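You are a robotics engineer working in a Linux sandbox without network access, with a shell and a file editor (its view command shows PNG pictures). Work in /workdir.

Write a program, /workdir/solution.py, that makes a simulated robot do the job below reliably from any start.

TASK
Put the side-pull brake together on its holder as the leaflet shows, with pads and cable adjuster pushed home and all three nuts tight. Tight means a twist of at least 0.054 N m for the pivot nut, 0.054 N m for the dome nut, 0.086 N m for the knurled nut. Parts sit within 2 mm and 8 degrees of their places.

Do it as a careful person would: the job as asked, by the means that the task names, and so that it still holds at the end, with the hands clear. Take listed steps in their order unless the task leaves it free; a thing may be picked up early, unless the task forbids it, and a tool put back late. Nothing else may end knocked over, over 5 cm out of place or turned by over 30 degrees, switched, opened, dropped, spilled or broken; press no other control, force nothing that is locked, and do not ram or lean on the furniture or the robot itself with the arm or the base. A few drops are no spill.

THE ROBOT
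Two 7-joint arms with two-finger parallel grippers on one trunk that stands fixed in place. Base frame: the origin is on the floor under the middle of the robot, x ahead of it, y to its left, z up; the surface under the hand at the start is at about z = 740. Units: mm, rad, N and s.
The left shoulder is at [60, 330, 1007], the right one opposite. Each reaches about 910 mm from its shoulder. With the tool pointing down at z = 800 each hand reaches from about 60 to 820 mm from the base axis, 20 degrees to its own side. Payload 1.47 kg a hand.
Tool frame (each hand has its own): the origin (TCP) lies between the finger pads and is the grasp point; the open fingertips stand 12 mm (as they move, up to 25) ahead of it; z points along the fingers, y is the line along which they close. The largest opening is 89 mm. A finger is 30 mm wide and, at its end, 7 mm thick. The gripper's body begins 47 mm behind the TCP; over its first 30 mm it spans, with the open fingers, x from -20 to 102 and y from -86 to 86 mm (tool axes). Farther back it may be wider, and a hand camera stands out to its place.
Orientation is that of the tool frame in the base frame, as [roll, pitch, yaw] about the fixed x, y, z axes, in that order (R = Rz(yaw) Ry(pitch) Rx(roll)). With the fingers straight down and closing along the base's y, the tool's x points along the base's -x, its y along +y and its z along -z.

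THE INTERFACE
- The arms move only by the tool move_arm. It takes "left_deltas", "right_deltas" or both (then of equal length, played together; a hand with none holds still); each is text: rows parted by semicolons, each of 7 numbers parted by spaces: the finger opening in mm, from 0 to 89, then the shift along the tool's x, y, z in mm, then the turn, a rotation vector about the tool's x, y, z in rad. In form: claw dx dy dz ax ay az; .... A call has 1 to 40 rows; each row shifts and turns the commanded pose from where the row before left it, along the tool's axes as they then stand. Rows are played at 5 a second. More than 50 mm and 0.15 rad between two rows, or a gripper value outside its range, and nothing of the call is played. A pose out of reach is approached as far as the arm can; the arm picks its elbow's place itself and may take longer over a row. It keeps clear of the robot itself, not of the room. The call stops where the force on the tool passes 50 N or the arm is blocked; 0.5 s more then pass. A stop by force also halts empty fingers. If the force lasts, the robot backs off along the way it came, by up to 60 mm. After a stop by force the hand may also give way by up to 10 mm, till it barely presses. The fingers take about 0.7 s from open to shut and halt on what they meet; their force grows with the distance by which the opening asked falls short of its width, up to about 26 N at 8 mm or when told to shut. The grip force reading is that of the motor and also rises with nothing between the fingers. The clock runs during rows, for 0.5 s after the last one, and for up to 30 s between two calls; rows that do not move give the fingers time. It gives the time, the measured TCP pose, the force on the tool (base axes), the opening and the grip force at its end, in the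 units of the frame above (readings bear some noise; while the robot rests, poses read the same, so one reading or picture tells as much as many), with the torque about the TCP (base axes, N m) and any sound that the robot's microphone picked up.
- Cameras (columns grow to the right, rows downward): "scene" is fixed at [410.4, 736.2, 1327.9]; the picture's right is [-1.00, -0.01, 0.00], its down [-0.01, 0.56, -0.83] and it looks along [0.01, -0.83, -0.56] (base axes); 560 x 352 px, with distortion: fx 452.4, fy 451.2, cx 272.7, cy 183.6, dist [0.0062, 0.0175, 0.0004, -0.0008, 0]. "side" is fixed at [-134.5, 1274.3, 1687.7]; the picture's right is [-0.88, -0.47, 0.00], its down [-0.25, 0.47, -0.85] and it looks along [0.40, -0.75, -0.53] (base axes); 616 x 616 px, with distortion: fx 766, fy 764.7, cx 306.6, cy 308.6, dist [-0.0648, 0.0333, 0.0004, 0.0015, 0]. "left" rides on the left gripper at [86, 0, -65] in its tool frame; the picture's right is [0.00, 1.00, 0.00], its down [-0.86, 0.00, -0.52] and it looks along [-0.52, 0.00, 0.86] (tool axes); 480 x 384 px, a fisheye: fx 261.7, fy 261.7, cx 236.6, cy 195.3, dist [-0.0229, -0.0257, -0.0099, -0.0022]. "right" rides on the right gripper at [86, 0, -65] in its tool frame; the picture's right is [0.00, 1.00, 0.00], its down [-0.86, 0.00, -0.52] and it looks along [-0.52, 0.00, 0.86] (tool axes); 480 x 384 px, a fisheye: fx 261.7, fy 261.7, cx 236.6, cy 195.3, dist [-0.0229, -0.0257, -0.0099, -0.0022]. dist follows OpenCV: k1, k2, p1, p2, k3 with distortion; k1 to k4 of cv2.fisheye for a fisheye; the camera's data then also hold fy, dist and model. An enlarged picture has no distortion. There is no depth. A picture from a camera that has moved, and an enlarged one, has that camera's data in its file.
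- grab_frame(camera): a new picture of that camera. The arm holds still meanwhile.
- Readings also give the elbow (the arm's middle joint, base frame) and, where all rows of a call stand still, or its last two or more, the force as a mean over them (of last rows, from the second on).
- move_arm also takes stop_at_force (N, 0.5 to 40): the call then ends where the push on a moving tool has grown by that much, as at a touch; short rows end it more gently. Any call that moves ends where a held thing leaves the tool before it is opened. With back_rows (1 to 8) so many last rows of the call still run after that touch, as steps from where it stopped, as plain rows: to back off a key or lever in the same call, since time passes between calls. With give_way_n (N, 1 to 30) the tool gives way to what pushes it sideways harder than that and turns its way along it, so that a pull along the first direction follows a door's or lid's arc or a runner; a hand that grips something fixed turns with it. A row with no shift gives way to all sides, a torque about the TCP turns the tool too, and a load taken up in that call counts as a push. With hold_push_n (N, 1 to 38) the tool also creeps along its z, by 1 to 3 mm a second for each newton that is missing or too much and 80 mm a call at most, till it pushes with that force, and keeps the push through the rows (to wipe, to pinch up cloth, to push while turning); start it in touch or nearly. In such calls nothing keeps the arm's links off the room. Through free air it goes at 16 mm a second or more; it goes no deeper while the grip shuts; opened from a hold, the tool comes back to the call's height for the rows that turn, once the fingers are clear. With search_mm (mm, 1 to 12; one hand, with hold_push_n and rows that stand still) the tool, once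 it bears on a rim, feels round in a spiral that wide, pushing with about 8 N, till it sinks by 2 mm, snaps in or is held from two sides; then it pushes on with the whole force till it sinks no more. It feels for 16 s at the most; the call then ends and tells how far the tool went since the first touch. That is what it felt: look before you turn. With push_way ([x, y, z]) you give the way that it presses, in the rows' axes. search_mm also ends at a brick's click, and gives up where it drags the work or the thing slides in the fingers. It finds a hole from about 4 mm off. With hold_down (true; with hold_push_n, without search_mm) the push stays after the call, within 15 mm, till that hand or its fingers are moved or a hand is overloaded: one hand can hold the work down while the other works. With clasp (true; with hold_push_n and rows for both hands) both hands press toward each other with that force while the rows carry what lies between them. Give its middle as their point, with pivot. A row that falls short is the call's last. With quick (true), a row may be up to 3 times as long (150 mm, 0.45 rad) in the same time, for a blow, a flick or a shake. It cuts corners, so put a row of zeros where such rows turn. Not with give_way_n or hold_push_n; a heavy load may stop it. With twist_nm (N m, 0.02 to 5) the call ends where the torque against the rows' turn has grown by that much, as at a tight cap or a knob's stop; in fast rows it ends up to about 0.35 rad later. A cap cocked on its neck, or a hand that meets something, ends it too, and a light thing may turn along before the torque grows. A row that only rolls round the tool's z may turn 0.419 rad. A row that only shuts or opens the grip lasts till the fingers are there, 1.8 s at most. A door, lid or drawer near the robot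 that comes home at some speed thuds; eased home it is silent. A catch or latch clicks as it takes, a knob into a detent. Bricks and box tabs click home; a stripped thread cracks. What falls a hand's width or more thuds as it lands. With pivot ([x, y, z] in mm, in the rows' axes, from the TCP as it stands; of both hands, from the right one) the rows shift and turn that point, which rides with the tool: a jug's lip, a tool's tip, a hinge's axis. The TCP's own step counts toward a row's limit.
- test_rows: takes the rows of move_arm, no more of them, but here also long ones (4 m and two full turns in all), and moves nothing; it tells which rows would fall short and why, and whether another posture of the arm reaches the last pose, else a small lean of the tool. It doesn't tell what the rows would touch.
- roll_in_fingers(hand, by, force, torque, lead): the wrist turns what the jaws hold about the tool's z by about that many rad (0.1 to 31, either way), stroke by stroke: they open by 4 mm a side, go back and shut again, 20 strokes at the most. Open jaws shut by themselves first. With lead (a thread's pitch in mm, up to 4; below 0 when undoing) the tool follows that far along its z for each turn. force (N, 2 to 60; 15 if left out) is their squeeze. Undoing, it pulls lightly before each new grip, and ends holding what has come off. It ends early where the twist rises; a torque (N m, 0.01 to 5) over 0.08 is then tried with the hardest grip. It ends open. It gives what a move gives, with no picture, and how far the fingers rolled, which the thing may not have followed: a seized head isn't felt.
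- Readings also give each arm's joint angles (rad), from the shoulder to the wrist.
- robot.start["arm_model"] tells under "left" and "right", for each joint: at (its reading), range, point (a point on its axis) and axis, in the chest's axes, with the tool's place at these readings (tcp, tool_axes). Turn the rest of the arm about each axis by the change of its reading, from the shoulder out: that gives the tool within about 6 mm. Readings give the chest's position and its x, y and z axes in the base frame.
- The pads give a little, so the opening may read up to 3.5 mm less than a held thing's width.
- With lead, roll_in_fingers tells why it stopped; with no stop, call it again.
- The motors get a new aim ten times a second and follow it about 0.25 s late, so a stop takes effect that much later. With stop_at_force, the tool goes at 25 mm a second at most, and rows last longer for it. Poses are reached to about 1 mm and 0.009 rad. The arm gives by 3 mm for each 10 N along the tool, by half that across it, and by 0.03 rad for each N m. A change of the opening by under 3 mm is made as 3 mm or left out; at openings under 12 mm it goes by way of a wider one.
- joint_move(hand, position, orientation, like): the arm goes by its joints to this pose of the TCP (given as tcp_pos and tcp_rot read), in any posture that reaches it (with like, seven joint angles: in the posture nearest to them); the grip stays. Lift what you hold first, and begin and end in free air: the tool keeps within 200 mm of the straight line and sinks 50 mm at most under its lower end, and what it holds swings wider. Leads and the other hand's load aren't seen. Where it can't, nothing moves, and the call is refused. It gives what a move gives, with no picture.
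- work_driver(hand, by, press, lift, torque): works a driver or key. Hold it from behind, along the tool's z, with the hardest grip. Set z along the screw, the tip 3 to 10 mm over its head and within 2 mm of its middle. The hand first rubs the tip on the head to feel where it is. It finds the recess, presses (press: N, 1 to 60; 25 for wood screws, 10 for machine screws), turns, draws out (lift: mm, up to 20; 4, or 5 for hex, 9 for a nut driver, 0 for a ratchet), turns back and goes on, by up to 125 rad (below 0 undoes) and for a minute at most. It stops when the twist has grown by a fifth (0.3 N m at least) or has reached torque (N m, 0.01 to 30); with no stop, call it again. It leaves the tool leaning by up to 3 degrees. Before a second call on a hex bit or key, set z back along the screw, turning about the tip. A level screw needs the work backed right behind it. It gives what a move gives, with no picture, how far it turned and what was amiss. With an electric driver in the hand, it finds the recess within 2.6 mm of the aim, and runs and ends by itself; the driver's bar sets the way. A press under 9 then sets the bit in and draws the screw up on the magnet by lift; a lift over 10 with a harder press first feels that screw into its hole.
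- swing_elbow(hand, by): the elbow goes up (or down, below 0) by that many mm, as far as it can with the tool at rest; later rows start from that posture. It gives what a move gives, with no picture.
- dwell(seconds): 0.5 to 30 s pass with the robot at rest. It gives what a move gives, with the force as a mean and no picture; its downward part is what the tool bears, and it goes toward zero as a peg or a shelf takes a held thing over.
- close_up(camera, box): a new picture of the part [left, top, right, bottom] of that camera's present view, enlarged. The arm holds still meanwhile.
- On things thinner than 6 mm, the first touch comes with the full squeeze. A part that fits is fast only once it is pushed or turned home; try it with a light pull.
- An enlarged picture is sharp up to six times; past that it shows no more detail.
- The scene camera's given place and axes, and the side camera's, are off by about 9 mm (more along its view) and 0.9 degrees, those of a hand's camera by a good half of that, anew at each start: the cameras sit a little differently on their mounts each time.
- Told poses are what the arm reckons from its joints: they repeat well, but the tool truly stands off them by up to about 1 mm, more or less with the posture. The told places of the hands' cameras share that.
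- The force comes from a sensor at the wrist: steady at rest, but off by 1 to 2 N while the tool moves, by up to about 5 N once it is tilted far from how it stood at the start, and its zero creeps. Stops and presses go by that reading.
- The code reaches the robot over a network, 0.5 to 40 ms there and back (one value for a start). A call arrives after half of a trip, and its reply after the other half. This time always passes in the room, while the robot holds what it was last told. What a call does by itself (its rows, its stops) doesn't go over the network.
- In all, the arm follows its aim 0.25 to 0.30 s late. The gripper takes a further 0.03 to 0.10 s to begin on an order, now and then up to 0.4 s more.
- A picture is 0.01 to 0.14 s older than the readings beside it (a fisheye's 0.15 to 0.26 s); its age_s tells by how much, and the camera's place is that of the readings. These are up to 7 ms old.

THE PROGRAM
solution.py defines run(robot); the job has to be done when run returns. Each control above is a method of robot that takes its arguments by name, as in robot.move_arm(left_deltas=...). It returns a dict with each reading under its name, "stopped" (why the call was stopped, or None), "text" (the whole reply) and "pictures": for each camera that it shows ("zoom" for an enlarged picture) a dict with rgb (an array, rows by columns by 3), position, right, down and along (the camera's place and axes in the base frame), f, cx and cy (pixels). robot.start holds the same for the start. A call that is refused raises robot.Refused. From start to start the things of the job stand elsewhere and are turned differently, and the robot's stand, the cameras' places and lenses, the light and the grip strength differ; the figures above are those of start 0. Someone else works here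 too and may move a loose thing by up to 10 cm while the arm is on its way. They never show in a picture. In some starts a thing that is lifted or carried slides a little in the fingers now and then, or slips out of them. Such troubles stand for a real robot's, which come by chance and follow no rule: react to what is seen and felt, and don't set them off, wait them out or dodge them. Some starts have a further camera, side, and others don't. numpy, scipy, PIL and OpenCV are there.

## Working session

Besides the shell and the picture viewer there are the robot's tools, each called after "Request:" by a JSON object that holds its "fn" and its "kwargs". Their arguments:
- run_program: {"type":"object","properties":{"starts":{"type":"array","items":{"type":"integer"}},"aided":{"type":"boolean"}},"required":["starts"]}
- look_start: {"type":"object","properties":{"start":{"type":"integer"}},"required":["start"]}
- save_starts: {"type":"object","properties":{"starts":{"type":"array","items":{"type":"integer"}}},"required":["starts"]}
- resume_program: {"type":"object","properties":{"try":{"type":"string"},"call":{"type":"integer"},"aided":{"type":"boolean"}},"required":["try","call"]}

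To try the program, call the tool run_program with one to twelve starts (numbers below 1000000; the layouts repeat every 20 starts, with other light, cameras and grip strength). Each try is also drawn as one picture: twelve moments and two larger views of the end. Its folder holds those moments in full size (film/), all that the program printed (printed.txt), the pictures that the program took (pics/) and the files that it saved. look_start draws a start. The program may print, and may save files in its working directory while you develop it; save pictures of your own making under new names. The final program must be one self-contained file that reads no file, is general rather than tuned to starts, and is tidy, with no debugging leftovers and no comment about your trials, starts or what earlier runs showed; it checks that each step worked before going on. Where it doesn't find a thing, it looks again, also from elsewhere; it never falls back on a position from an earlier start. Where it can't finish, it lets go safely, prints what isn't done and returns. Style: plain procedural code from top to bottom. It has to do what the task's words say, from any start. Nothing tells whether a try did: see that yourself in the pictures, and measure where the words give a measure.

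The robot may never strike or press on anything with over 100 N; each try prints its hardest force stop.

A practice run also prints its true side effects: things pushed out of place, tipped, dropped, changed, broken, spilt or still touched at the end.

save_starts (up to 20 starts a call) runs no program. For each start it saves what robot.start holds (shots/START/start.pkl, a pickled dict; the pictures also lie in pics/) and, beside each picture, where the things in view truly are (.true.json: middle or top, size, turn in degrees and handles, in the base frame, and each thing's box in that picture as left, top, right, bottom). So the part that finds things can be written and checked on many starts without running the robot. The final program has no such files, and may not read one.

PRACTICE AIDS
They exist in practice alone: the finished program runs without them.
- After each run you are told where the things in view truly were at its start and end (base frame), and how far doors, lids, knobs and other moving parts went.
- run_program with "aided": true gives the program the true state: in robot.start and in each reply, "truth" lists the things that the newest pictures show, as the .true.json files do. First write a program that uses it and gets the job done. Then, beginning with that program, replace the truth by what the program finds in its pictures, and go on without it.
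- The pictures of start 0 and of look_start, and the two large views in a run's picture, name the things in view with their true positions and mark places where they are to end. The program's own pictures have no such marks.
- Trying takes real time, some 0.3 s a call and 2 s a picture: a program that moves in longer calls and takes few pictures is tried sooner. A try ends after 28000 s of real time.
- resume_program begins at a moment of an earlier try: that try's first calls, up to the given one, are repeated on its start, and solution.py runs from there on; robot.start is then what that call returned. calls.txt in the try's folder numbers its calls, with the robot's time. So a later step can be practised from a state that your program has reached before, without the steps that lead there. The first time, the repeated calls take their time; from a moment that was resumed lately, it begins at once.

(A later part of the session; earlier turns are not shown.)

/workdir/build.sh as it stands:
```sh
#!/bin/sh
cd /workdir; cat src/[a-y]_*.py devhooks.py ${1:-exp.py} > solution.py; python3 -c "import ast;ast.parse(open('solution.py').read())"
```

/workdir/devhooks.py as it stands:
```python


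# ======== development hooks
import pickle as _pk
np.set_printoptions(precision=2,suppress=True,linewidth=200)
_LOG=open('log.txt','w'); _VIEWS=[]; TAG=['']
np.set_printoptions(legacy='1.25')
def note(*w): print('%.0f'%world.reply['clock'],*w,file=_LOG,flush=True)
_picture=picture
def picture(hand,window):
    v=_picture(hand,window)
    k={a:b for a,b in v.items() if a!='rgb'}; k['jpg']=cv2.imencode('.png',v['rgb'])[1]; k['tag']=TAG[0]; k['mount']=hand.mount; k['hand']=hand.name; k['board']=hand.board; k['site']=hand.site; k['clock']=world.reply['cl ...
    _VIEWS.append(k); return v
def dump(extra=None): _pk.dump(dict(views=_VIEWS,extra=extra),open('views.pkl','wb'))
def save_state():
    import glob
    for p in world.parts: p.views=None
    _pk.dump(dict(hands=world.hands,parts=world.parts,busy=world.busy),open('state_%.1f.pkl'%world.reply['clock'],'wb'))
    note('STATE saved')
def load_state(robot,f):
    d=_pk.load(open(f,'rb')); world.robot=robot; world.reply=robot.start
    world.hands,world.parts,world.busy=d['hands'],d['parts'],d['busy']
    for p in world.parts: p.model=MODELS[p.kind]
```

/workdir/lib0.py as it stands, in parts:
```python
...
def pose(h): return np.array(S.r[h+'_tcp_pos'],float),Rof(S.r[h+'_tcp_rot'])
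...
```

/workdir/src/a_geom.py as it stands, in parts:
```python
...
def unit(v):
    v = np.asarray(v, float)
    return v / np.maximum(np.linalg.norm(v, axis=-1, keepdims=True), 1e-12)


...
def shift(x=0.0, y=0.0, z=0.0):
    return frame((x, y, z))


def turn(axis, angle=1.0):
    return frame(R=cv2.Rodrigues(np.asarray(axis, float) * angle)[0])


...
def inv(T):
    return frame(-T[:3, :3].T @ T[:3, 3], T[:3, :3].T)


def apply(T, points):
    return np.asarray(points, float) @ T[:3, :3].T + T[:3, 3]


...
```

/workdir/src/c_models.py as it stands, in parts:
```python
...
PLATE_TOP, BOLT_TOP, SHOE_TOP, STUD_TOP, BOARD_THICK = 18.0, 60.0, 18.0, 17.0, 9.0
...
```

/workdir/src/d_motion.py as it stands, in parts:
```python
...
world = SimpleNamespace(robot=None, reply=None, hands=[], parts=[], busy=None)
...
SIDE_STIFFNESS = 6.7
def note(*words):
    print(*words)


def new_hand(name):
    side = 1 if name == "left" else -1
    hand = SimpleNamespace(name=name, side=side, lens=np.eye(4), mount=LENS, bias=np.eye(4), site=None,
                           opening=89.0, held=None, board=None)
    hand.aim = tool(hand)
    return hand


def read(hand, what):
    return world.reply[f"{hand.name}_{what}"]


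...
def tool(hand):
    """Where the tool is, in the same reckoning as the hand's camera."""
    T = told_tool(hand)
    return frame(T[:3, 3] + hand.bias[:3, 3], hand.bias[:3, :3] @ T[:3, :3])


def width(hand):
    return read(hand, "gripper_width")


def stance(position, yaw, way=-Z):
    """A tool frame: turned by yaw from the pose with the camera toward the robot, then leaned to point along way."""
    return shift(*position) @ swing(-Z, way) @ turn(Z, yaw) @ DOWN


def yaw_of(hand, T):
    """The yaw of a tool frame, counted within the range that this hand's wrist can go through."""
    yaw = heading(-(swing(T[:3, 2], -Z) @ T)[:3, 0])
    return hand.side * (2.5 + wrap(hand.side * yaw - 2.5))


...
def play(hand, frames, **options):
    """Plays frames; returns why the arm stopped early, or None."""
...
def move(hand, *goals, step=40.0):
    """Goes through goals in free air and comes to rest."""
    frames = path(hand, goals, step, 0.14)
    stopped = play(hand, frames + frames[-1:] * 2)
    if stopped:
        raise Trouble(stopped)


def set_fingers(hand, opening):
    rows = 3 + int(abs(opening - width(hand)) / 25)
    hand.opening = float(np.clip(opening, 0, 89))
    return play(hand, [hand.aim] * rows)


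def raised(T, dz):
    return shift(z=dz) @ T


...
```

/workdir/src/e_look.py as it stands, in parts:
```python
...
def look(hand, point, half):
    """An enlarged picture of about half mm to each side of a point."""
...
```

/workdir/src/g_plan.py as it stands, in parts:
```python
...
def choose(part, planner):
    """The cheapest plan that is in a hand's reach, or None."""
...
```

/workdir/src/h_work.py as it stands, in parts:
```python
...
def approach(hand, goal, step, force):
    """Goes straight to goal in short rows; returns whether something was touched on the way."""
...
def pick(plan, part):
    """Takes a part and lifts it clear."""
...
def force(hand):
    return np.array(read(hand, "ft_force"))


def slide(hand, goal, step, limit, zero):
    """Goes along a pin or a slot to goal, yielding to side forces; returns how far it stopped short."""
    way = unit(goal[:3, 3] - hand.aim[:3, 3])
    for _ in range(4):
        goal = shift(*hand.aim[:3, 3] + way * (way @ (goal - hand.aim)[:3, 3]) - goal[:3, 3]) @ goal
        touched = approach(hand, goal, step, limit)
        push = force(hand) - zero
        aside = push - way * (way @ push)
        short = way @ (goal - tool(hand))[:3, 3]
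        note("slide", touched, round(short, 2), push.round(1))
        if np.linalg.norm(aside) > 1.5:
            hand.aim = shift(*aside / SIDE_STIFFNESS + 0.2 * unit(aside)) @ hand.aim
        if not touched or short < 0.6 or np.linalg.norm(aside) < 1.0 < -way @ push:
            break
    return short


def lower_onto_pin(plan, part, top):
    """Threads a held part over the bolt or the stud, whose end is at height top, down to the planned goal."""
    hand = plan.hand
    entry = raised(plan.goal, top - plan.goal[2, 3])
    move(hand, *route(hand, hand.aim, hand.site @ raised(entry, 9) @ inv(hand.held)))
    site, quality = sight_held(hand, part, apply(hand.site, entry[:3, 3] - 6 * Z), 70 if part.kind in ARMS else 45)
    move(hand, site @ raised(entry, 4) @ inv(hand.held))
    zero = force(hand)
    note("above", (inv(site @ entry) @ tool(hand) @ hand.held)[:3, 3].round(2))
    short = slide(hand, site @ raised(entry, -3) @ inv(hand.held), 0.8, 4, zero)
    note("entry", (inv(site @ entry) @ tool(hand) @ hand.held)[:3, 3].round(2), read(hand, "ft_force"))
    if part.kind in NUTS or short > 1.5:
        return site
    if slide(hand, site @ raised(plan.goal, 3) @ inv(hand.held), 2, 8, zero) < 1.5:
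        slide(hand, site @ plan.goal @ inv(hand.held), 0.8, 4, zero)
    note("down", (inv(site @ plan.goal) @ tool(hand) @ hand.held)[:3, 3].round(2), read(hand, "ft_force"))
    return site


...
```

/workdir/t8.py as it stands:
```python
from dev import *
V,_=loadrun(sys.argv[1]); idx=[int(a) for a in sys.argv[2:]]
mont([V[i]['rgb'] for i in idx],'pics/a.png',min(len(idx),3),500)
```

Request:
{"fn": "resume_program", "kwargs": {"try": "013_start2", "call": 191}}

```text
start 2: the program crashed; ended at 258 s after 4 calls; force stops 0; side effects: none; picture: runs/014_start2/film.png
truly, at the start (base frame, mm): pivot spacer middle [634.0, 170.0, 753.0], turned 36.0 degrees; return spring middle [585.0, 170.0, 760.0], turned -90.0 degrees; brass washer middle [520.0, 245.0, 758.0], turned -90.0 degrees; red brake arm middle [590.0, -148.0, 759.0], turned -24.0 degrees; nylon washer middle [520.0, 200.0, 758.0], turned -90.0 degrees; silver brake arm middle [414.0, -212.0, 751.0], turned 6.0 degrees; brass washer middle [520.0, 155.0, 758.0], turned -90.0 degrees; brake pad middle [344.0, 96.0, 761.0], turned -37.0 degrees; brake pad middle [516.0, 124.0, 770.0], turned -23.0 degrees; cable adjuster middle [392.0, 245.0, 755.0], turned -90.0 degrees; cable washer middle [460.0, 155.0, 758.0], turned -90.0 degrees; pivot nut middle [460.0, 245.0, 759.0], turned -90.0 degrees; dome nut middle [460.0, 200.0, 762.0], turned -90.0 degrees; knurled nut middle [430.0, 9.0, 753.0], turned 36.0 degrees; brake holder middle [521.0, 36.0, 779.0], turned -90.0 degrees; brake board middle [495.0, 30.0, 758.0], turned -90.0 degrees
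truly, at the end (base frame, mm): pivot spacer middle [535.0, 30.0, 771.0], turned 75.0 degrees; return spring middle [525.0, 30.0, 778.0], turned -89.0 degrees; brass washer middle [520.0, 245.0, 758.0], turned -90.0 degrees; red brake arm middle [590.0, -148.0, 759.0], turned -24.0 degrees; nylon washer middle [520.0, 200.0, 758.0], turned -90.0 degrees; silver brake arm middle [414.0, -212.0, 751.0], turned 6.0 degrees; brass washer middle [520.0, 155.0, 758.0], turned -90.0 degrees; brake pad middle [344.0, 96.0, 761.0], turned -37.0 degrees; brake pad middle [516.0, 124.0, 770.0], turned -23.0 degrees; cable adjuster middle [392.0, 245.0, 755.0], turned -90.0 degrees; cable washer middle [460.0, 155.0, 758.0], turned -90.0 degrees; pivot nut middle [460.0, 245.0, 759.0], turned -90.0 degrees; dome nut middle [460.0, 200.0, 762.0], turned -90.0 degrees; knurled nut middle [430.0, 9.0, 753.0], turned 36.0 degrees; brake holder middle [521.0, 36.0, 779.0], turned -90.0 degrees; brake board middle [495.0, 30.0, 758.0], turned -90.0 degrees
Traceback (most recent call last):
  File "solution.py", line 1413, in run
    do(part)
    ~~^^^^^^
  File "solution.py", line 1403, in do
    pick(plan,part); lower_onto_pin(plan,part,BOLT_TOP); let_go(plan.hand,plan.gap,45)
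    ~~~~^^^^^^^^^^^
  File "solution.py", line 1235, in pick
    view = look(hand, apply(hand.site, centre(model, part.pose)), model["radius"] + 12)
  File "solution.py", line 634, in look
    lens = world.robot.start["pictures"][hand.name]
           ~~~~~~~~~~~~~~~~~~~~~~~~~~~~~^^^^^^^^^^^
KeyError: 'left'
```

```bash
cd /workdir && python3 - <<'E'
s=open('src/e_look.py').read()
s=s.replace('''lens = world.robot.start["pictures"][hand.name]''','lens = hand.fisheye')
open('src/e_look.py','w').write(s)
s=open('src/d_motion.py').read()
s=s.replace("opening=89.0, held=None, board=None)","opening=89.0, held=None, board=None, fisheye=world.reply[\"pictures\"][name])")
open('src/d_motion.py','w').write(s)
s=open('devhooks.py').read()
s+='''    for h in world.hands:
        if not hasattr(h,'fisheye'): h.fisheye=_pk.load(open('/workdir/shots/%s/start.pkl'%f.split('_start')[1].split('/')[0],'rb'))['pictures'][h.name]
'''
open('devhooks.py','w').write(s)
E
./build.sh
```

```text
(no output)
```

Request:
{"fn": "resume_program", "kwargs": {"try": "013_start2", "call": 191}}

```text
start 2: the program ran to its end; ended at 457 s after 135 calls; force stops 0; side effects: none; picture: runs/015_start2/film.png
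truly, at the start (base frame, mm): pivot spacer middle [634.0, 170.0, 753.0], turned 36.0 degrees; return spring middle [585.0, 170.0, 760.0], turned -90.0 degrees; brass washer middle [520.0, 245.0, 758.0], turned -90.0 degrees; red brake arm middle [590.0, -148.0, 759.0], turned -24.0 degrees; nylon washer middle [520.0, 200.0, 758.0], turned -90.0 degrees; silver brake arm middle [414.0, -212.0, 751.0], turned 6.0 degrees; brass washer middle [520.0, 155.0, 758.0], turned -90.0 degrees; brake pad middle [344.0, 96.0, 761.0], turned -37.0 degrees; brake pad middle [516.0, 124.0, 770.0], turned -23.0 degrees; cable adjuster middle [392.0, 245.0, 755.0], turned -90.0 degrees; cable washer middle [460.0, 155.0, 758.0], turned -90.0 degrees; pivot nut middle [460.0, 245.0, 759.0], turned -90.0 degrees; dome nut middle [460.0, 200.0, 762.0], turned -90.0 degrees; knurled nut middle [430.0, 9.0, 753.0], turned 36.0 degrees; brake holder middle [521.0, 36.0, 779.0], turned -90.0 degrees; brake board middle [495.0, 30.0, 758.0], turned -90.0 degrees
truly, at the end (base frame, mm): pivot spacer middle [535.0, 30.0, 771.0], turned 75.0 degrees; return spring middle [525.0, 30.0, 778.0], turned -89.0 degrees; brass washer middle [535.0, 30.0, 782.0], turned -179.0 degrees; red brake arm middle [509.0, 43.0, 784.0], turned -90.0 degrees; nylon washer middle [535.0, 30.0, 790.0], turned -180.0 degrees; silver brake arm middle [523.0, 57.0, 784.0], turned -90.0 degrees; brass washer middle [535.0, 30.0, 798.0], turned -58.0 degrees; brake pad middle [344.0, 96.0, 761.0], turned -37.0 degrees; brake pad middle [516.0, 124.0, 770.0], turned -23.0 degrees; cable adjuster middle [392.0, 245.0, 756.0], turned -90.0 degrees; cable washer middle [460.0, 155.0, 758.0], turned -90.0 degrees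; pivot nut middle [460.0, 245.0, 759.0], turned -90.0 degrees; dome nut middle [460.0, 200.0, 762.0], turned -90.0 degrees; knurled nut middle [430.0, 9.0, 753.0], turned 36.0 degrees; brake holder middle [521.0, 36.0, 779.0], turned -90.0 degrees; brake board middle [495.0, 30.0, 758.0], turned -90.0 degrees
```

```bash
cd /workdir && cat runs/015_start2/log.txt
```

```text
250 PLAN first brass washer left 1.8 25 [ 0.   0.  22.3] yaws 3.14 1.57 32.4
259 hover first brass washer 0.68 [-0.8  0.3 -0. ] 0
266 reached False [ 0.08  0.02 -0.08] [-0.1, 0.3, 0.1]
267 closed 16.8 16.6 27.7 [0.0, 0.3, 0.1]
274 held first brass washer [-0.31 -0.01 -0.  ] [-0.   0.6  0. ] 0.8 site [-0.68  0.42 -0.32] 0.65 1
276 above [0.29 0.36 4.17]
279 slide False 0.17 [0.3 0.4 0. ]
279 entry [-0.11  0.22 -2.83] [-0.1, 0.5, 0.3]
282 slide True 13.54 [0.1 0.1 0. ]
285 slide False -0.46 [0.1 0.1 0.1]
287 slide False 0.65 [0.1 0.2 0. ]
287 down [-0.35  0.12  0.64] [-0.3, 0.3, 0.3]
291 seat first brass washer 0.15 [0.19 0.11 0.04] [-0.   0.7 -0. ] 2
291 STATE saved
295 PLAN red arm right 11.0 21 [-13.5 -23.3  23.8] yaws -1.23 -2.36 34.0
300 hover red arm 0.68 [-0.1  0.1  0.1] 3
307 reached False [-0.14 -0.24 -0.42] [-0.5, 0.6, -0.8]
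308 closed 17.2 16.9 28.0 [-0.4, 0.6, -0.7]
315 held red arm [-1.15 -0.61 -0.04] [ 0.2  0.6 -1.8] 0.69 site [0.31 0.36 0.13] 0.74 4
316 above [-0.12 -0.3   3.99]
320 slide False 0.74 [ 2.7 -0.7  0.8]
320 entry [ 0.06 -0.06 -2.14] [2.1, -0.2, -0.1]
323 slide False 0.34 [ 4.  -0.1  1.3]
326 slide False 0.94 [5.  0.  2.7]
326 down [ 0.12 -0.31  1.11] [4.4, 0.5, 1.8]
330 seat red arm 0.53 [ 0.1   0.08 -0.26] [-0.2  0.3 -0.4] 5
330 STATE saved
339 PLAN nylon washer left 1.3 25 [ 0.   0.  22.3] yaws 3.14 1.57 42.7
344 hover nylon washer 0.71 [-0.6  0.7  0. ] 6
351 reached False [ 0.19 -0.64 -0.1 ] [-0.4, 0.6, 0.3]
353 closed 16.8 16.8 27.7 [-0.1, 0.3, 0.3]
360 held nylon washer [-0.25  0.    0.  ] [ 0.   1.8 -0. ] 0.69 site [-0.63  0.13 -0.34] 0.57 7
361 above [-0.07  0.03  3.84]
364 slide False 0.14 [ 0.1  0.  -0.2]
364 entry [-0.07  0.19 -2.85] [-0.1, 0.4, -0.1]
367 slide False -0.3 [ 0.   0.2 -0.3]
370 slide False -0.1 [0.  0.1 0. ]
370 down [ 0.11  0.15 -0.1 ] [-0.2, 0.5, 0.1]
373 seat nylon washer 0.0 [ 0.19 -0.51 -0.33] [-0.   0.4  0. ] 8
373 STATE saved
377 PLAN silver arm right 3.6 25 [-13.8  23.2  23.8] yaws -2.2 -3.9 42.0
382 hover silver arm 0.63 [-0.2 -0.1  0.2] 9
389 reached False [-0.05 -0.55 -1.16] [-0.8, 0.7, -0.6]
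390 closed 16.4 17 28.2 [-0.9, 0.4, -0.1]
398 held silver arm [-0.27 -0.86 -0.59] [ 0.1 -0.8 -1.7] 0.7 site [ 0.04  0.02 -0.01] 0.67 10
399 above [-0.72 -0.06  4.48]
402 slide False 0.05 [-0.4  0.1 -0.3]
402 entry [-0.33  0.34 -3.02] [-0.4, 0.2, -1.3]
405 slide False 0.25 [-0.6  0.1 -0.4]
408 slide False 0.16 [-0.4  0.1 -0.1]
408 down [-0.13  0.54  0.08] [-0.4, 0.2, -1.1]
411 seat silver arm 0.36 [ 0.27  0.15 -0.32] [0.1 0.3 0.5] 11
411 STATE saved
422 PLAN second brass washer left 1.3 25 [ 0.   0.  22.3] yaws 1.05 1.57 50.7
426 hover second brass washer 0.62 [-1.3  0.2 -0. ] 12
433 reached False [-0.4  -0.34 -0.48] [-0.1, 0.3, 0.1]
434 closed 16.8 16.6 27.9 [-0.2, 0.3, 0.0]
440 held second brass washer [-0.98  0.1  -0.  ] [ 0.1  0.9 -0. ] 0.78 site [-0.31  0.32 -0.64] 0.57 13
441 above [-0.09 -0.06  3.17]
445 slide True 1.47 [-0.3  0.9  0.1]
447 slide False 1.27 [-0.3  0.8  2.7]
447 entry [ 0.06  0.19 -1.73] [-0.4, 0.7, 2.8]
449 slide False 0.02 [-0.1  1.1 -0.9]
451 slide True 2.52 [-0.3  0.4 -0.3]
453 slide False 0.32 [-0.1  0.6  0.1]
453 down [0.33 0.27 0.33] [-0.2, 0.5, 0.2]
457 seat second brass washer 0.0 [-0.16 -0.07 -0.1 ] [ 0.3 -0.1 -0. ] 14
457 STATE saved
```

```bash
cd /workdir && ls runs/015_start2/*.pkl; tail -2 runs/015_start2/calls.txt; python3 - <<'E'
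s=open('src/h_work.py').read()
old=s[s.index('def slide'):s.index('def lower_onto_pin')]
new='''def slide(hand, way, goal, step, limit, zero):
    """Goes along way, on a pin or in a slot, as far as goal and yields to side forces; returns what is left."""
    for _ in range(4):
        touched = approach(hand, shift(*way * (way @ (goal - hand.aim)[:3, 3])) @ hand.aim, step, limit)
        push = force(hand) - zero
        aside = push - way * (way @ push)
        left = way @ (goal - tool(hand))[:3, 3]
        note("slide", touched, round(left, 2), push.round(1))
        if np.linalg.norm(aside) > 1.5:
            hand.aim = shift(*aside / SIDE_STIFFNESS + 0.2 * unit(aside)) @ hand.aim
        if not touched or left < 0.6 or np.linalg.norm(aside) < 1.0 < -way @ push:
            break
    return left


'''
s=s.replace(old,new).replace("slide(hand, site","slide(hand, -Z, site")
open('src/h_work.py','w').write(s)
E
cat > exp.py <<'E'
def roll(hand,**k):
    r=world.robot.roll_in_fingers(hand=hand.name,**k); world.reply=r
    note('ROLL',k,'stopped:',r['stopped'],'|',[l for l in r['text'].split('\n') if 'joint' not in l and 'right_' not in l and 'chest' not in l and 'elbow' not in l], list(r))
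    hand.aim=tool(hand); hand.opening=width(hand)
    note((inv(hand.site)@tool(hand)@hand.held)[:3,3].round(2),yaw_of(hand,hand.aim))
def run(robot):
    try:
        load_state(robot,glob.glob('/workdir/runs/015_start2/state_45*.pkl')[0])
        P=world.parts
        part=P[7]
        plan=choose(part,fitting_plans); hand=plan.hand
        note('PLAN',part.name,plan.hand.name,round(plan.cost,1),plan.opening,plan.grip[:3,3].round(1),'yaws',round(yaw_of(plan.hand,part.pose@plan.grip),2),round(yaw_of(plan.hand,plan.goal@plan.grip),2),plan.goal[2,3].round(1))
        pick(plan,part); lower_onto_pin(plan,part,BOLT_TOP)
        save_state()
        look(hand,apply(hand.site,(0,0,55)),25)
        for k in range(4):
            roll(hand,by=25,torque=0.075,lead=1.0)
            look(hand,apply(hand.site,(0,0,55)),25)
    finally: dump()
import glob
E
./build.sh
```

```text
runs/015_start2/state_290.7.pkl
runs/015_start2/state_329.9.pkl
runs/015_start2/state_372.9.pkl
runs/015_start2/state_411.1.pkl
runs/015_start2/state_456.6.pkl
runs/015_start2/views.pkl
325 456.6 s move_arm
326 456.6 s close_up
```

Request:
{"fn": "resume_program", "kwargs": {"try": "015_start2", "call": 326}}

```text
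start 2: the program ran to its end; ended at 646 s after 27 calls; force stops 0; side effects: none; picture: runs/016_start2/film.png
truly, at the start (base frame, mm): pivot spacer middle [634.0, 170.0, 753.0], turned 36.0 degrees; return spring middle [585.0, 170.0, 760.0], turned -90.0 degrees; brass washer middle [520.0, 245.0, 758.0], turned -90.0 degrees; red brake arm middle [590.0, -148.0, 759.0], turned -24.0 degrees; nylon washer middle [520.0, 200.0, 758.0], turned -90.0 degrees; silver brake arm middle [414.0, -212.0, 751.0], turned 6.0 degrees; brass washer middle [520.0, 155.0, 758.0], turned -90.0 degrees; brake pad middle [344.0, 96.0, 761.0], turned -37.0 degrees; brake pad middle [516.0, 124.0, 770.0], turned -23.0 degrees; cable adjuster middle [392.0, 245.0, 755.0], turned -90.0 degrees; cable washer middle [460.0, 155.0, 758.0], turned -90.0 degrees; pivot nut middle [460.0, 245.0, 759.0], turned -90.0 degrees; dome nut middle [460.0, 200.0, 762.0], turned -90.0 degrees; knurled nut middle [430.0, 9.0, 753.0], turned 36.0 degrees; brake holder middle [521.0, 36.0, 779.0], turned -90.0 degrees; brake board middle [495.0, 30.0, 758.0], turned -90.0 degrees
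truly, at the end (base frame, mm): pivot spacer middle [535.0, 30.0, 771.0], turned 75.0 degrees; return spring middle [525.0, 30.0, 778.0], turned -90.0 degrees; brass washer middle [535.0, 30.0, 782.0], turned -180.0 degrees; red brake arm middle [510.0, 43.0, 784.0], turned -90.0 degrees; nylon washer middle [535.0, 30.0, 790.0], turned -180.0 degrees; silver brake arm middle [523.0, 57.0, 784.0], turned -90.0 degrees; brass washer middle [535.0, 30.0, 798.0], turned -45.0 degrees; brake pad middle [344.0, 96.0, 761.0], turned -37.0 degrees; brake pad middle [516.0, 124.0, 770.0], turned -23.0 degrees; cable adjuster middle [392.0, 245.0, 756.0], turned -90.0 degrees; cable washer middle [460.0, 155.0, 758.0], turned -90.0 degrees; pivot nut middle [535.0, 30.0, 802.0], turned -180.0 degrees; dome nut middle [460.0, 200.0, 762.0], turned -90.0 degrees; knurled nut middle [430.0, 9.0, 753.0], turned 36.0 degrees; brake holder middle [521.0, 36.0, 779.0], turned -90.0 degrees; brake board middle [495.0, 30.0, 758.0], turned -90.0 degrees
```

```bash
cd /workdir && cat runs/016_start2/log.txt | cut -c1-1200; python3 t8.py runs/016_start2 1 2 3 4 5 6
```

```text
457 PLAN pivot nut left 0.3 18 [ 0.   0.  25.4] yaws 3.14 1.57 50.0
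462 hover pivot nut 0.8 [-0.5  0.4 -0. ] 0
469 reached False [-0.2  -0.04 -0.18] [-0.2, 0.0, 0.4]
470 closed 10.0 10 27.9 [-0.3, 0.0, 0.4]
477 held pivot nut [-0.24 -0.11 -0.  ] [ 0.   0.3 -0.1] 0.82 site [-0.52  0.27 -0.52] 0.59 1
479 above [ 0.19 -0.08  3.45]
482 slide True -0.35 [0.  0.  0.3]
482 entry [-0.   -0.28 -3.35] [-0.2, 0.2, 0.3]
482 STATE saved
551 ROLL {'by': 25, 'torque': 0.075, 'lead': 1.0} stopped: None | ['clock: 550.8', 'left_tcp_pos: [536.1, 31.1, 826.8]', 'left_tcp_rot: [-3.14, 0.002, 3.135]', 'left_ft_force: [0.0, 0.2, -0.1]', 'left_mean force: [0.05, 0.09, 0.03]', 'left_moment: [-0.04, 0.01, 0.01]', 'left_gripper_width: 16.4', 'left_grasp_force: 0.1', 'fingers rolled: 20.42', 'strokes: 8'] ['stopped', 'text', 'clock', 'left_tcp_pos', 'left_tcp_rot', 'left_ft_force', 'left_mean force', 'left_moment', 'left_gripper_width', 'left_grasp_force', 'left_joint angles', 'left_elbow', 'right_tcp_pos', 'right_tcp_rot', 'right_ft_force', 'right_mean force', 'right_moment', 'right_gripper_width', 'right_grasp_force', 'right_joint angles', 'right_elbow', 'chest position', 'chest axes', 'fingers rolled', 'strokes', 'pictures']
551 [ 0.73  0.53 51.36] -0.007657684835198797
624 ROLL {'by': 25, 'torque': 0.075, 'lead': 1.0} stopped: the twist at the wrist rose to the torque asked for | ['clock: 624.0', 'left_tcp_pos: [535.2, 31.7, 823.8]', 'left_tcp_rot: [3.129, -0.016, -0.494]', 'left_ft_force: [-0.1, 0.1, 0.0]', 'left_mean force: [-0.14, -0.04, 0.05]', 'left_moment: [-0.01, 0.01, 0.01]', 'left_gripper_width: 16.4', 'left_grasp_force: 0.0', 'fingers rolled: 17.087', 'strokes: 8', 'stopped: the twist at the wrist rose to the torque asked for'] ['stopped', 'text', 'clock', 'left_tcp_pos', 'left_tcp_rot', 'left_ft_force', 'left_mean force', 'left_moment', 'left_gripper_width',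 'left_grasp_force', 'left_joint angles', 'left_elbow', 'right_tcp_pos', 'right_tcp_rot', 'right_ft_force', 'right_mean force', 'right_moment', 'right_gripper_width', 'right_grasp_force', 'right_joint angles', 'right_elbow', 'chest position', 'chest axes', 'fingers rolled', 'strokes', 'pictures']
624 [-0.37  1.03 48.1 ] 2.6463007119533444
635 ROLL {'by': 25, 'torque': 0.075, 'lead': 1.0} stopped: the twist at the wrist rose to the torque asked for | ['clock: 635.1', 'left_tcp_pos: [535.1, 31.8, 823.9]', 'left_tcp_rot: [3.131, -0.016, -0.572]', 'left_ft_force: [-0.3, 0.1, 0.2]', 'left_mean force: [-0.32, -0.04, 0.15]', 'left_moment: [-0.02, -0.03, 0.02]', 'left_gripper_width: 16.4', 'left_grasp_force: 0.0', 'fingers rolled: 0.017', 'strokes: 2', 'stopped: the twist at the wrist rose to the torque asked for'] ['stopped', 'text', 'clock', 'left_tcp_pos', 'left_tcp_rot', 'left_ft_force', 'left_mean force', 'left_moment', 'left_gripper_width', 'left_grasp_force', 'left_joint angles', 'left_elbow', 'right_tcp_pos', 'right_tcp_rot', 'right_ft_force', 'right_mean force', 'right_moment', 'right_gripper_width', 'right_grasp_force', 'right_joint angles', 'right_elbow', 'chest position', 'chest axes', 'fingers rolled', 'strokes', 'pictures']
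635 [-0.32  1.02 48.24] 2.5690088246307297
646 ROLL {'by': 25, 'torque': 0.075, 'lead': 1.0} stopped: the twist at the wrist rose to the torque asked for | ['clock: 645.9', 'left_tcp_pos: [534.9, 32.0, 823.8]', 'left_tcp_rot: [3.133, -0.016, -0.616]', 'left_ft_force: [-0.1, 0.1, 0.0]', 'left_mean force: [-0.14, 0.09, 0.14]', 'left_moment: [-0.02, 0.01, 0.02]', 'left_gripper_width: 16.4', 'left_grasp_force: 0.1', 'fingers rolled: 0.035', 'strokes: 2', 'stopped: the twist at the wrist rose to the torque asked for'] ['stopped', 'text', 'clock', 'left_tcp_pos', 'left_tcp_rot', 'left_ft_force', 'left_mean force', 'left_moment', 'left_gripper_width', 'left_grasp_force', 'left_joint angles', 'left_elbow', 'right_tcp_pos', 'right_tcp_rot', 'right_ft_force', 'right_mean force', 'right_moment', 'right_gripper_width', 'right_grasp_force', 'right_joint angles', 'right_elbow', 'chest position', 'chest axes', 'fingers rolled', 'strokes', 'pictures']
646 [-0.47  1.12 48.13] 2.525662580786592
```

View /workdir/pics/a.png

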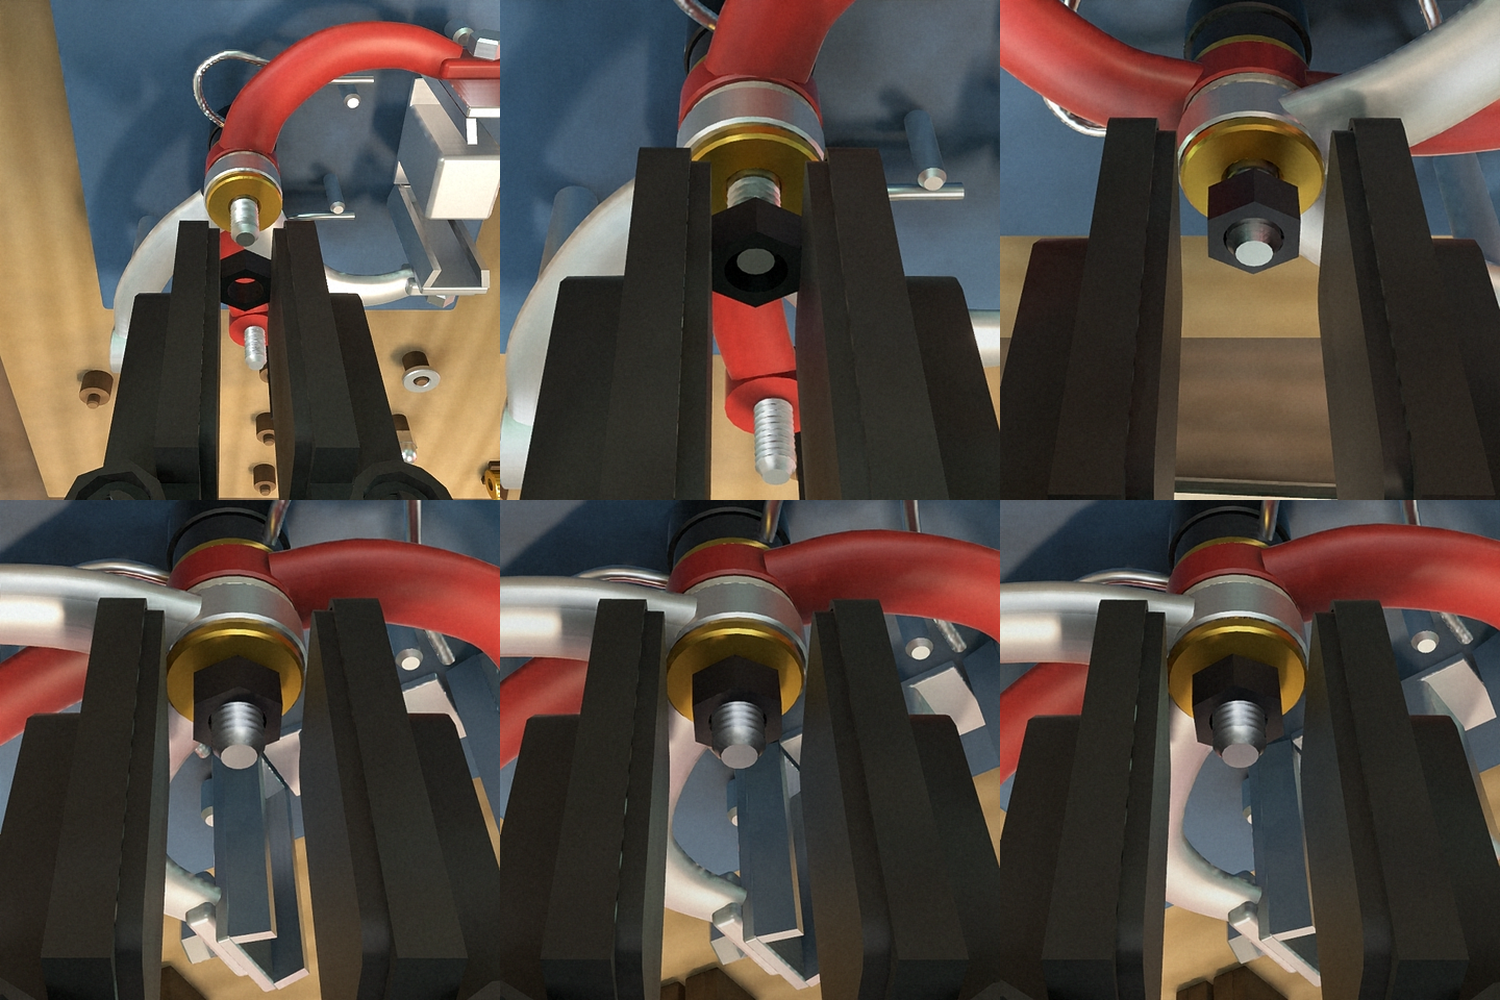

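```bash
cd /workdir && tail -12 runs/016_start2/calls.txt; ls runs/016_start2/*.pkl; cat > exp.py <<'E'
import glob
def run(robot):
    try:
        load_state(robot,glob.glob('/workdir/runs/016_start2/state_48*.pkl')[0])
        hand=world.hands[1]; hand.aim=tool(hand); hand.opening=17
        y=yaw_of(hand,hand.aim)
        goal=stance(apply(hand.site,(-0.3,0.3,50+1.3+24.7)),y)
        move(hand,goal); set_fingers(hand,0)
        note(width(hand),read(hand,'moment'),force(hand))
        for k in range(40):
            play(hand,[hand.aim@turn(Z,0.04 if k<30 else 0.1)]*3)
            r=world.reply
            note(round(y-yaw_of(hand,tool(hand)),3),width(hand),read(hand,'moment'),force(hand),r['stopped'],[l for l in r['text'].split('\n') if 'sound' in l or 'hear' in l or 'crack' in l])
        look(hand,apply(hand.site,(0,0,55)),25)
    finally: dump()
E
./build.sh
```

```text
342 478.8 s move_arm
343 481.5 s move_arm
344 482.4 s move_arm
345 482.5 s close_up
346 550.8 s roll_in_fingers
347 550.8 s close_up
348 624.0 s roll_in_fingers
349 624.0 s close_up
350 635.1 s roll_in_fingers
351 635.2 s close_up
352 645.9 s roll_in_fingers
353 646.0 s close_up
runs/016_start2/state_482.4.pkl
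runs/016_start2/views.pkl
```

Request:
{"fn": "resume_program", "kwargs": {"try": "016_start2", "call": 349}}

```text
start 2: the program ran to its end; ended at 653 s after 43 calls; force stops 0; side effects: brk nut is still touched; picture: runs/017_start2/film.png
truly, at the start (base frame, mm): pivot spacer middle [634.0, 170.0, 753.0], turned 36.0 degrees; return spring middle [585.0, 170.0, 760.0], turned -90.0 degrees; brass washer middle [520.0, 245.0, 758.0], turned -90.0 degrees; red brake arm middle [590.0, -148.0, 759.0], turned -24.0 degrees; nylon washer middle [520.0, 200.0, 758.0], turned -90.0 degrees; silver brake arm middle [414.0, -212.0, 751.0], turned 6.0 degrees; brass washer middle [520.0, 155.0, 758.0], turned -90.0 degrees; brake pad middle [344.0, 96.0, 761.0], turned -37.0 degrees; brake pad middle [516.0, 124.0, 770.0], turned -23.0 degrees; cable adjuster middle [392.0, 245.0, 755.0], turned -90.0 degrees; cable washer middle [460.0, 155.0, 758.0], turned -90.0 degrees; pivot nut middle [460.0, 245.0, 759.0], turned -90.0 degrees; dome nut middle [460.0, 200.0, 762.0], turned -90.0 degrees; knurled nut middle [430.0, 9.0, 753.0], turned 36.0 degrees; brake holder middle [521.0, 36.0, 779.0], turned -90.0 degrees; brake board middle [495.0, 30.0, 758.0], turned -90.0 degrees
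truly, at the end (base frame, mm): pivot spacer middle [523.0, 21.0, 771.0], turned 72.0 degrees; return spring middle [513.0, 22.0, 778.0], turned -93.0 degrees; brass washer middle [523.0, 21.0, 782.0], turned 177.0 degrees; red brake arm middle [498.0, 35.0, 784.0], turned -93.0 degrees; nylon washer middle [523.0, 21.0, 790.0], turned 177.0 degrees; silver brake arm middle [513.0, 49.0, 784.0], turned -93.0 degrees; brass washer middle [523.0, 21.0, 797.0], turned -62.0 degrees; brake pad middle [342.0, 96.0, 761.0], turned -36.0 degrees; brake pad middle [512.0, 122.0, 770.0], turned -24.0 degrees; cable adjuster middle [389.0, 243.0, 756.0], turned -90.0 degrees; cable washer middle [456.0, 153.0, 758.0], turned -90.0 degrees; pivot nut middle [523.0, 21.0, 803.0], turned -138.0 degrees; dome nut middle [456.0, 198.0, 762.0], turned -90.0 degrees; knurled nut middle [426.0, 7.0, 753.0], turned 36.0 degrees; brake holder middle [509.0, 28.0, 779.0], turned -94.0 degrees; brake board middle [491.0, 28.0, 758.0], turned -90.0 degrees
```

```bash
cd /workdir && cat runs/017_start2/log.txt | cut -c1-200
```

```text
615 10.0 [0.0, -0.02, 0.02] [-0.3 -0.5  0.3]
616 0.036 10.0 [-0.05, -0.08, 0.02] [ 0.3 -0.1 -0.1] None []
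617 0.08 10.0 [-0.02, -0.06, 0.03] [0.2 0.  0. ] None []
618 0.115 10.0 [-0.02, -0.06, 0.02] [-0.1  0.   0.2] None []
620 0.153 10.0 [0.01, -0.05, 0.01] [-0.3 -0.6  0.1] None []
621 0.199 10.0 [-0.02, -0.02, 0.03] [-0.4 -0.2  0.1] None []
622 0.239 10.0 [-0.06, -0.04, 0.03] [-0.4 -2.6  0. ] None []
623 0.274 10.0 [-0.06, -0.05, 0.02] [-0.7 -2.5  0. ] None []
624 0.314 10.0 [-0.04, -0.03, 0.02] [-0.7 -0.5  0. ] None []
625 0.346 10.0 [-0.02, -0.09, 0.02] [2.2 1.1 0. ] None []
626 0.346 10.0 [-0.03, -0.1, 0.02] [2.1 1.2 0. ] None []
627 0.368 10.0 [-0.04, -0.11, 0.01] [ 4.6  2.  -0.1] None []
628 0.368 10.0 [0.0, -0.14, 0.01] [4.2 1.9 0. ] None []
629 0.392 10.0 [-0.02, -0.15, 0.0] [ 5.4  3.9 -0.1] None []
630 0.392 10.0 [0.01, -0.16, 0.0] [5.5 3.5 0.1] None []
631 0.414 10.0 [0.02, -0.13, 0.02] [ 7.5  5.1 -0.2] None []
632 0.414 10.0 [0.01, -0.11, 0.02] [7.4 5.1 0. ] None []
633 0.441 10.0 [0.02, -0.18, 0.0] [9.2 5.7 0. ] None []
634 0.441 10.0 [0.02, -0.18, 0.0] [ 9.1  5.7 -0.1] None []
635 0.461 10.0 [0.02, -0.16, 0.0] [10.8  6.4 -0.1] None []
636 0.461 10.0 [0.04, -0.16, 0.0] [10.8  6.3 -0.1] None []
637 0.488 10.0 [0.1, -0.11, -0.01] [10.1  7.1  0.2] None []
638 0.488 10.4 [0.09, -0.09, 0.0] [10.   7.2  0.3] None []
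639 -5.765 10.0 [0.09, -0.15, 0.0] [9.5 7.  0.7] None []
640 -5.765 10.0 [0.09, -0.16, 0.0] [9.5 6.8 0.4] None []
641 -5.745 10.0 [0.05, -0.09, -0.01] [8.3 6.4 0.8] None []
642 -5.745 10.0 [0.04, -0.07, -0.01] [8.4 6.4 0.7] None []
643 -5.715 10.4 [0.07, -0.16, -0.02] [11.5  5.5  1. ] None []
644 -5.715 10.4 [0.07, -0.16, -0.03] [11.2  5.6  1.1] None []
645 -5.687 10.4 [0.09, -0.21, -0.02] [12.2  6.5  2.4] None []
646 -5.687 10.4 [0.1, -0.21, -0.01] [12.   6.4  2.4] None []
646 -5.681 10.4 [0.13, -0.19, -0.01] [11.9  7.6  3.1] None []
647 -5.666 10.4 [0.08, -0.2, -0.01] [12.4  7.1  2.7] None []
648 -5.646 10.4 [0.07, -0.17, -0.02] [9.2 5.6 2.9] None []
649 -5.637 10.4 [0.11, -0.18, 0.0] [9.9 5.2 3.9] None []
649 -5.627 10.4 [0.12, -0.13, 0.0] [10.2  6.8  4.4] None []
650 -5.611 10.4 [0.08, -0.21, -0.03] [11.9  6.2  3.9] None []
651 -5.604 10.4 [0.13, -0.22, -0.02] [13.3  6.2  4.8] None []
652 -5.587 10.4 [0.14, -0.21, -0.02] [13.4  7.4  4.5] None []
652 -5.573 10.4 [0.17, -0.25, -0.02] [13.8  7.   6.1] None []
653 -5.563 10.4 [0.13, -0.31, -0.03] [14.1  7.1  5.8] None []
```

```bash
cd /workdir
cat > exp.py <<'E'
import glob
def snd(): return [l for l in world.reply['text'].split('\n') if not l.startswith(('left_','right_','clock','chest'))]
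def run(robot):
    try:
        load_state(robot,glob.glob('/workdir/runs/016_start2/state_48*.pkl')[0])
        hand=world.hands[1]
        zero=force(hand)
        def where(): return (inv(hand.site)@tool(hand)@hand.held)[:3,3].round(2)
        for k in range(2):
            approach(hand,raised(hand.aim,-1.5),0.5,3); note('press',where(),force(hand))
        p=hand.aim[:3,3].copy(); y=yaw_of(hand,hand.aim); floor=hand.site[2,3]+50+25.6
        for stroke in range(14):
            n=int((y-0.0)/0.2)
            frames=[]
            for k in range(n):
                y-=0.2; p[2]=max(p[2]-0.2/2/np.pi,floor); frames.append(stance(p,y))
            stopped=play(hand,frames,twist_nm=0.05)
            note('stroke',stopped,round(yaw_of(hand,tool(hand)),2),where(),force(hand),read(hand,'moment'),width(hand),snd())
            y=yaw_of(hand,tool(hand))
            if stopped: break
            set_fingers(hand,16)
            back=int((4.6-y)/(np.pi/3))*np.pi/3
            play(hand,[stance(p,y+back*s) for s in np.r_[np.arange(1,13)/12,1,1]]); y+=back
            set_fingers(hand,0)
            f=force(hand)-zero; p[:2]+=f[:2]/SIDE_STIFFNESS*0.7
            note(' regrip',where(),force(hand),width(hand))
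        set_fingers(hand,16)
        back=int((3.6-y)/(np.pi/3))*np.pi/3
        play(hand,[stance(p,y+back*s) for s in np.r_[np.arange(1,13)/12,1,1]]); y+=back
        save_state()
        look(hand,apply(hand.site,(0,0,55)),25)
        set_fingers(hand,0)
        for k in range(40):
            play(hand,[hand.aim@turn(Z,0.03 if k<20 else 0.06)]*3)
            note(round(y-yaw_of(hand,tool(hand)),3),width(hand),read(hand,'moment'),force(hand),snd())
            if np.linalg.norm(force(hand))>8: break
        look(hand,apply(hand.site,(0,0,55)),25)
    finally: dump()
E
./build.sh
```

```text
(no output)
```

Request:
{"fn": "resume_program", "kwargs": {"try": "016_start2", "call": 344}}

```text
start 2: the program ran to its end; ended at 642 s after 86 calls; force stops 0; side effects: brk nut is still touched; picture: runs/018_start2/film.png
truly, at the start (base frame, mm): pivot spacer middle [634.0, 170.0, 753.0], turned 36.0 degrees; return spring middle [585.0, 170.0, 760.0], turned -90.0 degrees; brass washer middle [520.0, 245.0, 758.0], turned -90.0 degrees; red brake arm middle [590.0, -148.0, 759.0], turned -24.0 degrees; nylon washer middle [520.0, 200.0, 758.0], turned -90.0 degrees; silver brake arm middle [414.0, -212.0, 751.0], turned 6.0 degrees; brass washer middle [520.0, 155.0, 758.0], turned -90.0 degrees; brake pad middle [344.0, 96.0, 761.0], turned -37.0 degrees; brake pad middle [516.0, 124.0, 770.0], turned -23.0 degrees; cable adjuster middle [392.0, 245.0, 755.0], turned -90.0 degrees; cable washer middle [460.0, 155.0, 758.0], turned -90.0 degrees; pivot nut middle [460.0, 245.0, 759.0], turned -90.0 degrees; dome nut middle [460.0, 200.0, 762.0], turned -90.0 degrees; knurled nut middle [430.0, 9.0, 753.0], turned 36.0 degrees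; brake holder middle [521.0, 36.0, 779.0], turned -90.0 degrees; brake board middle [495.0, 30.0, 758.0], turned -90.0 degrees
truly, at the end (base frame, mm): pivot spacer middle [535.0, 30.0, 771.0], turned 75.0 degrees; return spring middle [525.0, 30.0, 778.0], turned -90.0 degrees; brass washer middle [535.0, 30.0, 782.0], turned -180.0 degrees; red brake arm middle [510.0, 42.0, 784.0], turned -90.0 degrees; nylon washer middle [535.0, 30.0, 789.0], turned -180.0 degrees; silver brake arm middle [523.0, 57.0, 784.0], turned -90.0 degrees; brass washer middle [535.0, 30.0, 797.0], turned -59.0 degrees; brake pad middle [344.0, 96.0, 761.0], turned -37.0 degrees; brake pad middle [516.0, 124.0, 770.0], turned -23.0 degrees; cable adjuster middle [392.0, 245.0, 756.0], turned -90.0 degrees; cable washer middle [460.0, 155.0, 758.0], turned -90.0 degrees; pivot nut middle [535.0, 30.0, 802.0], turned 179.0 degrees; dome nut middle [460.0, 200.0, 762.0], turned -90.0 degrees; knurled nut middle [430.0, 9.0, 753.0], turned 36.0 degrees; brake holder middle [521.0, 36.0, 779.0], turned -90.0 degrees; brake board middle [495.0, 30.0, 758.0], turned -90.0 degrees
```

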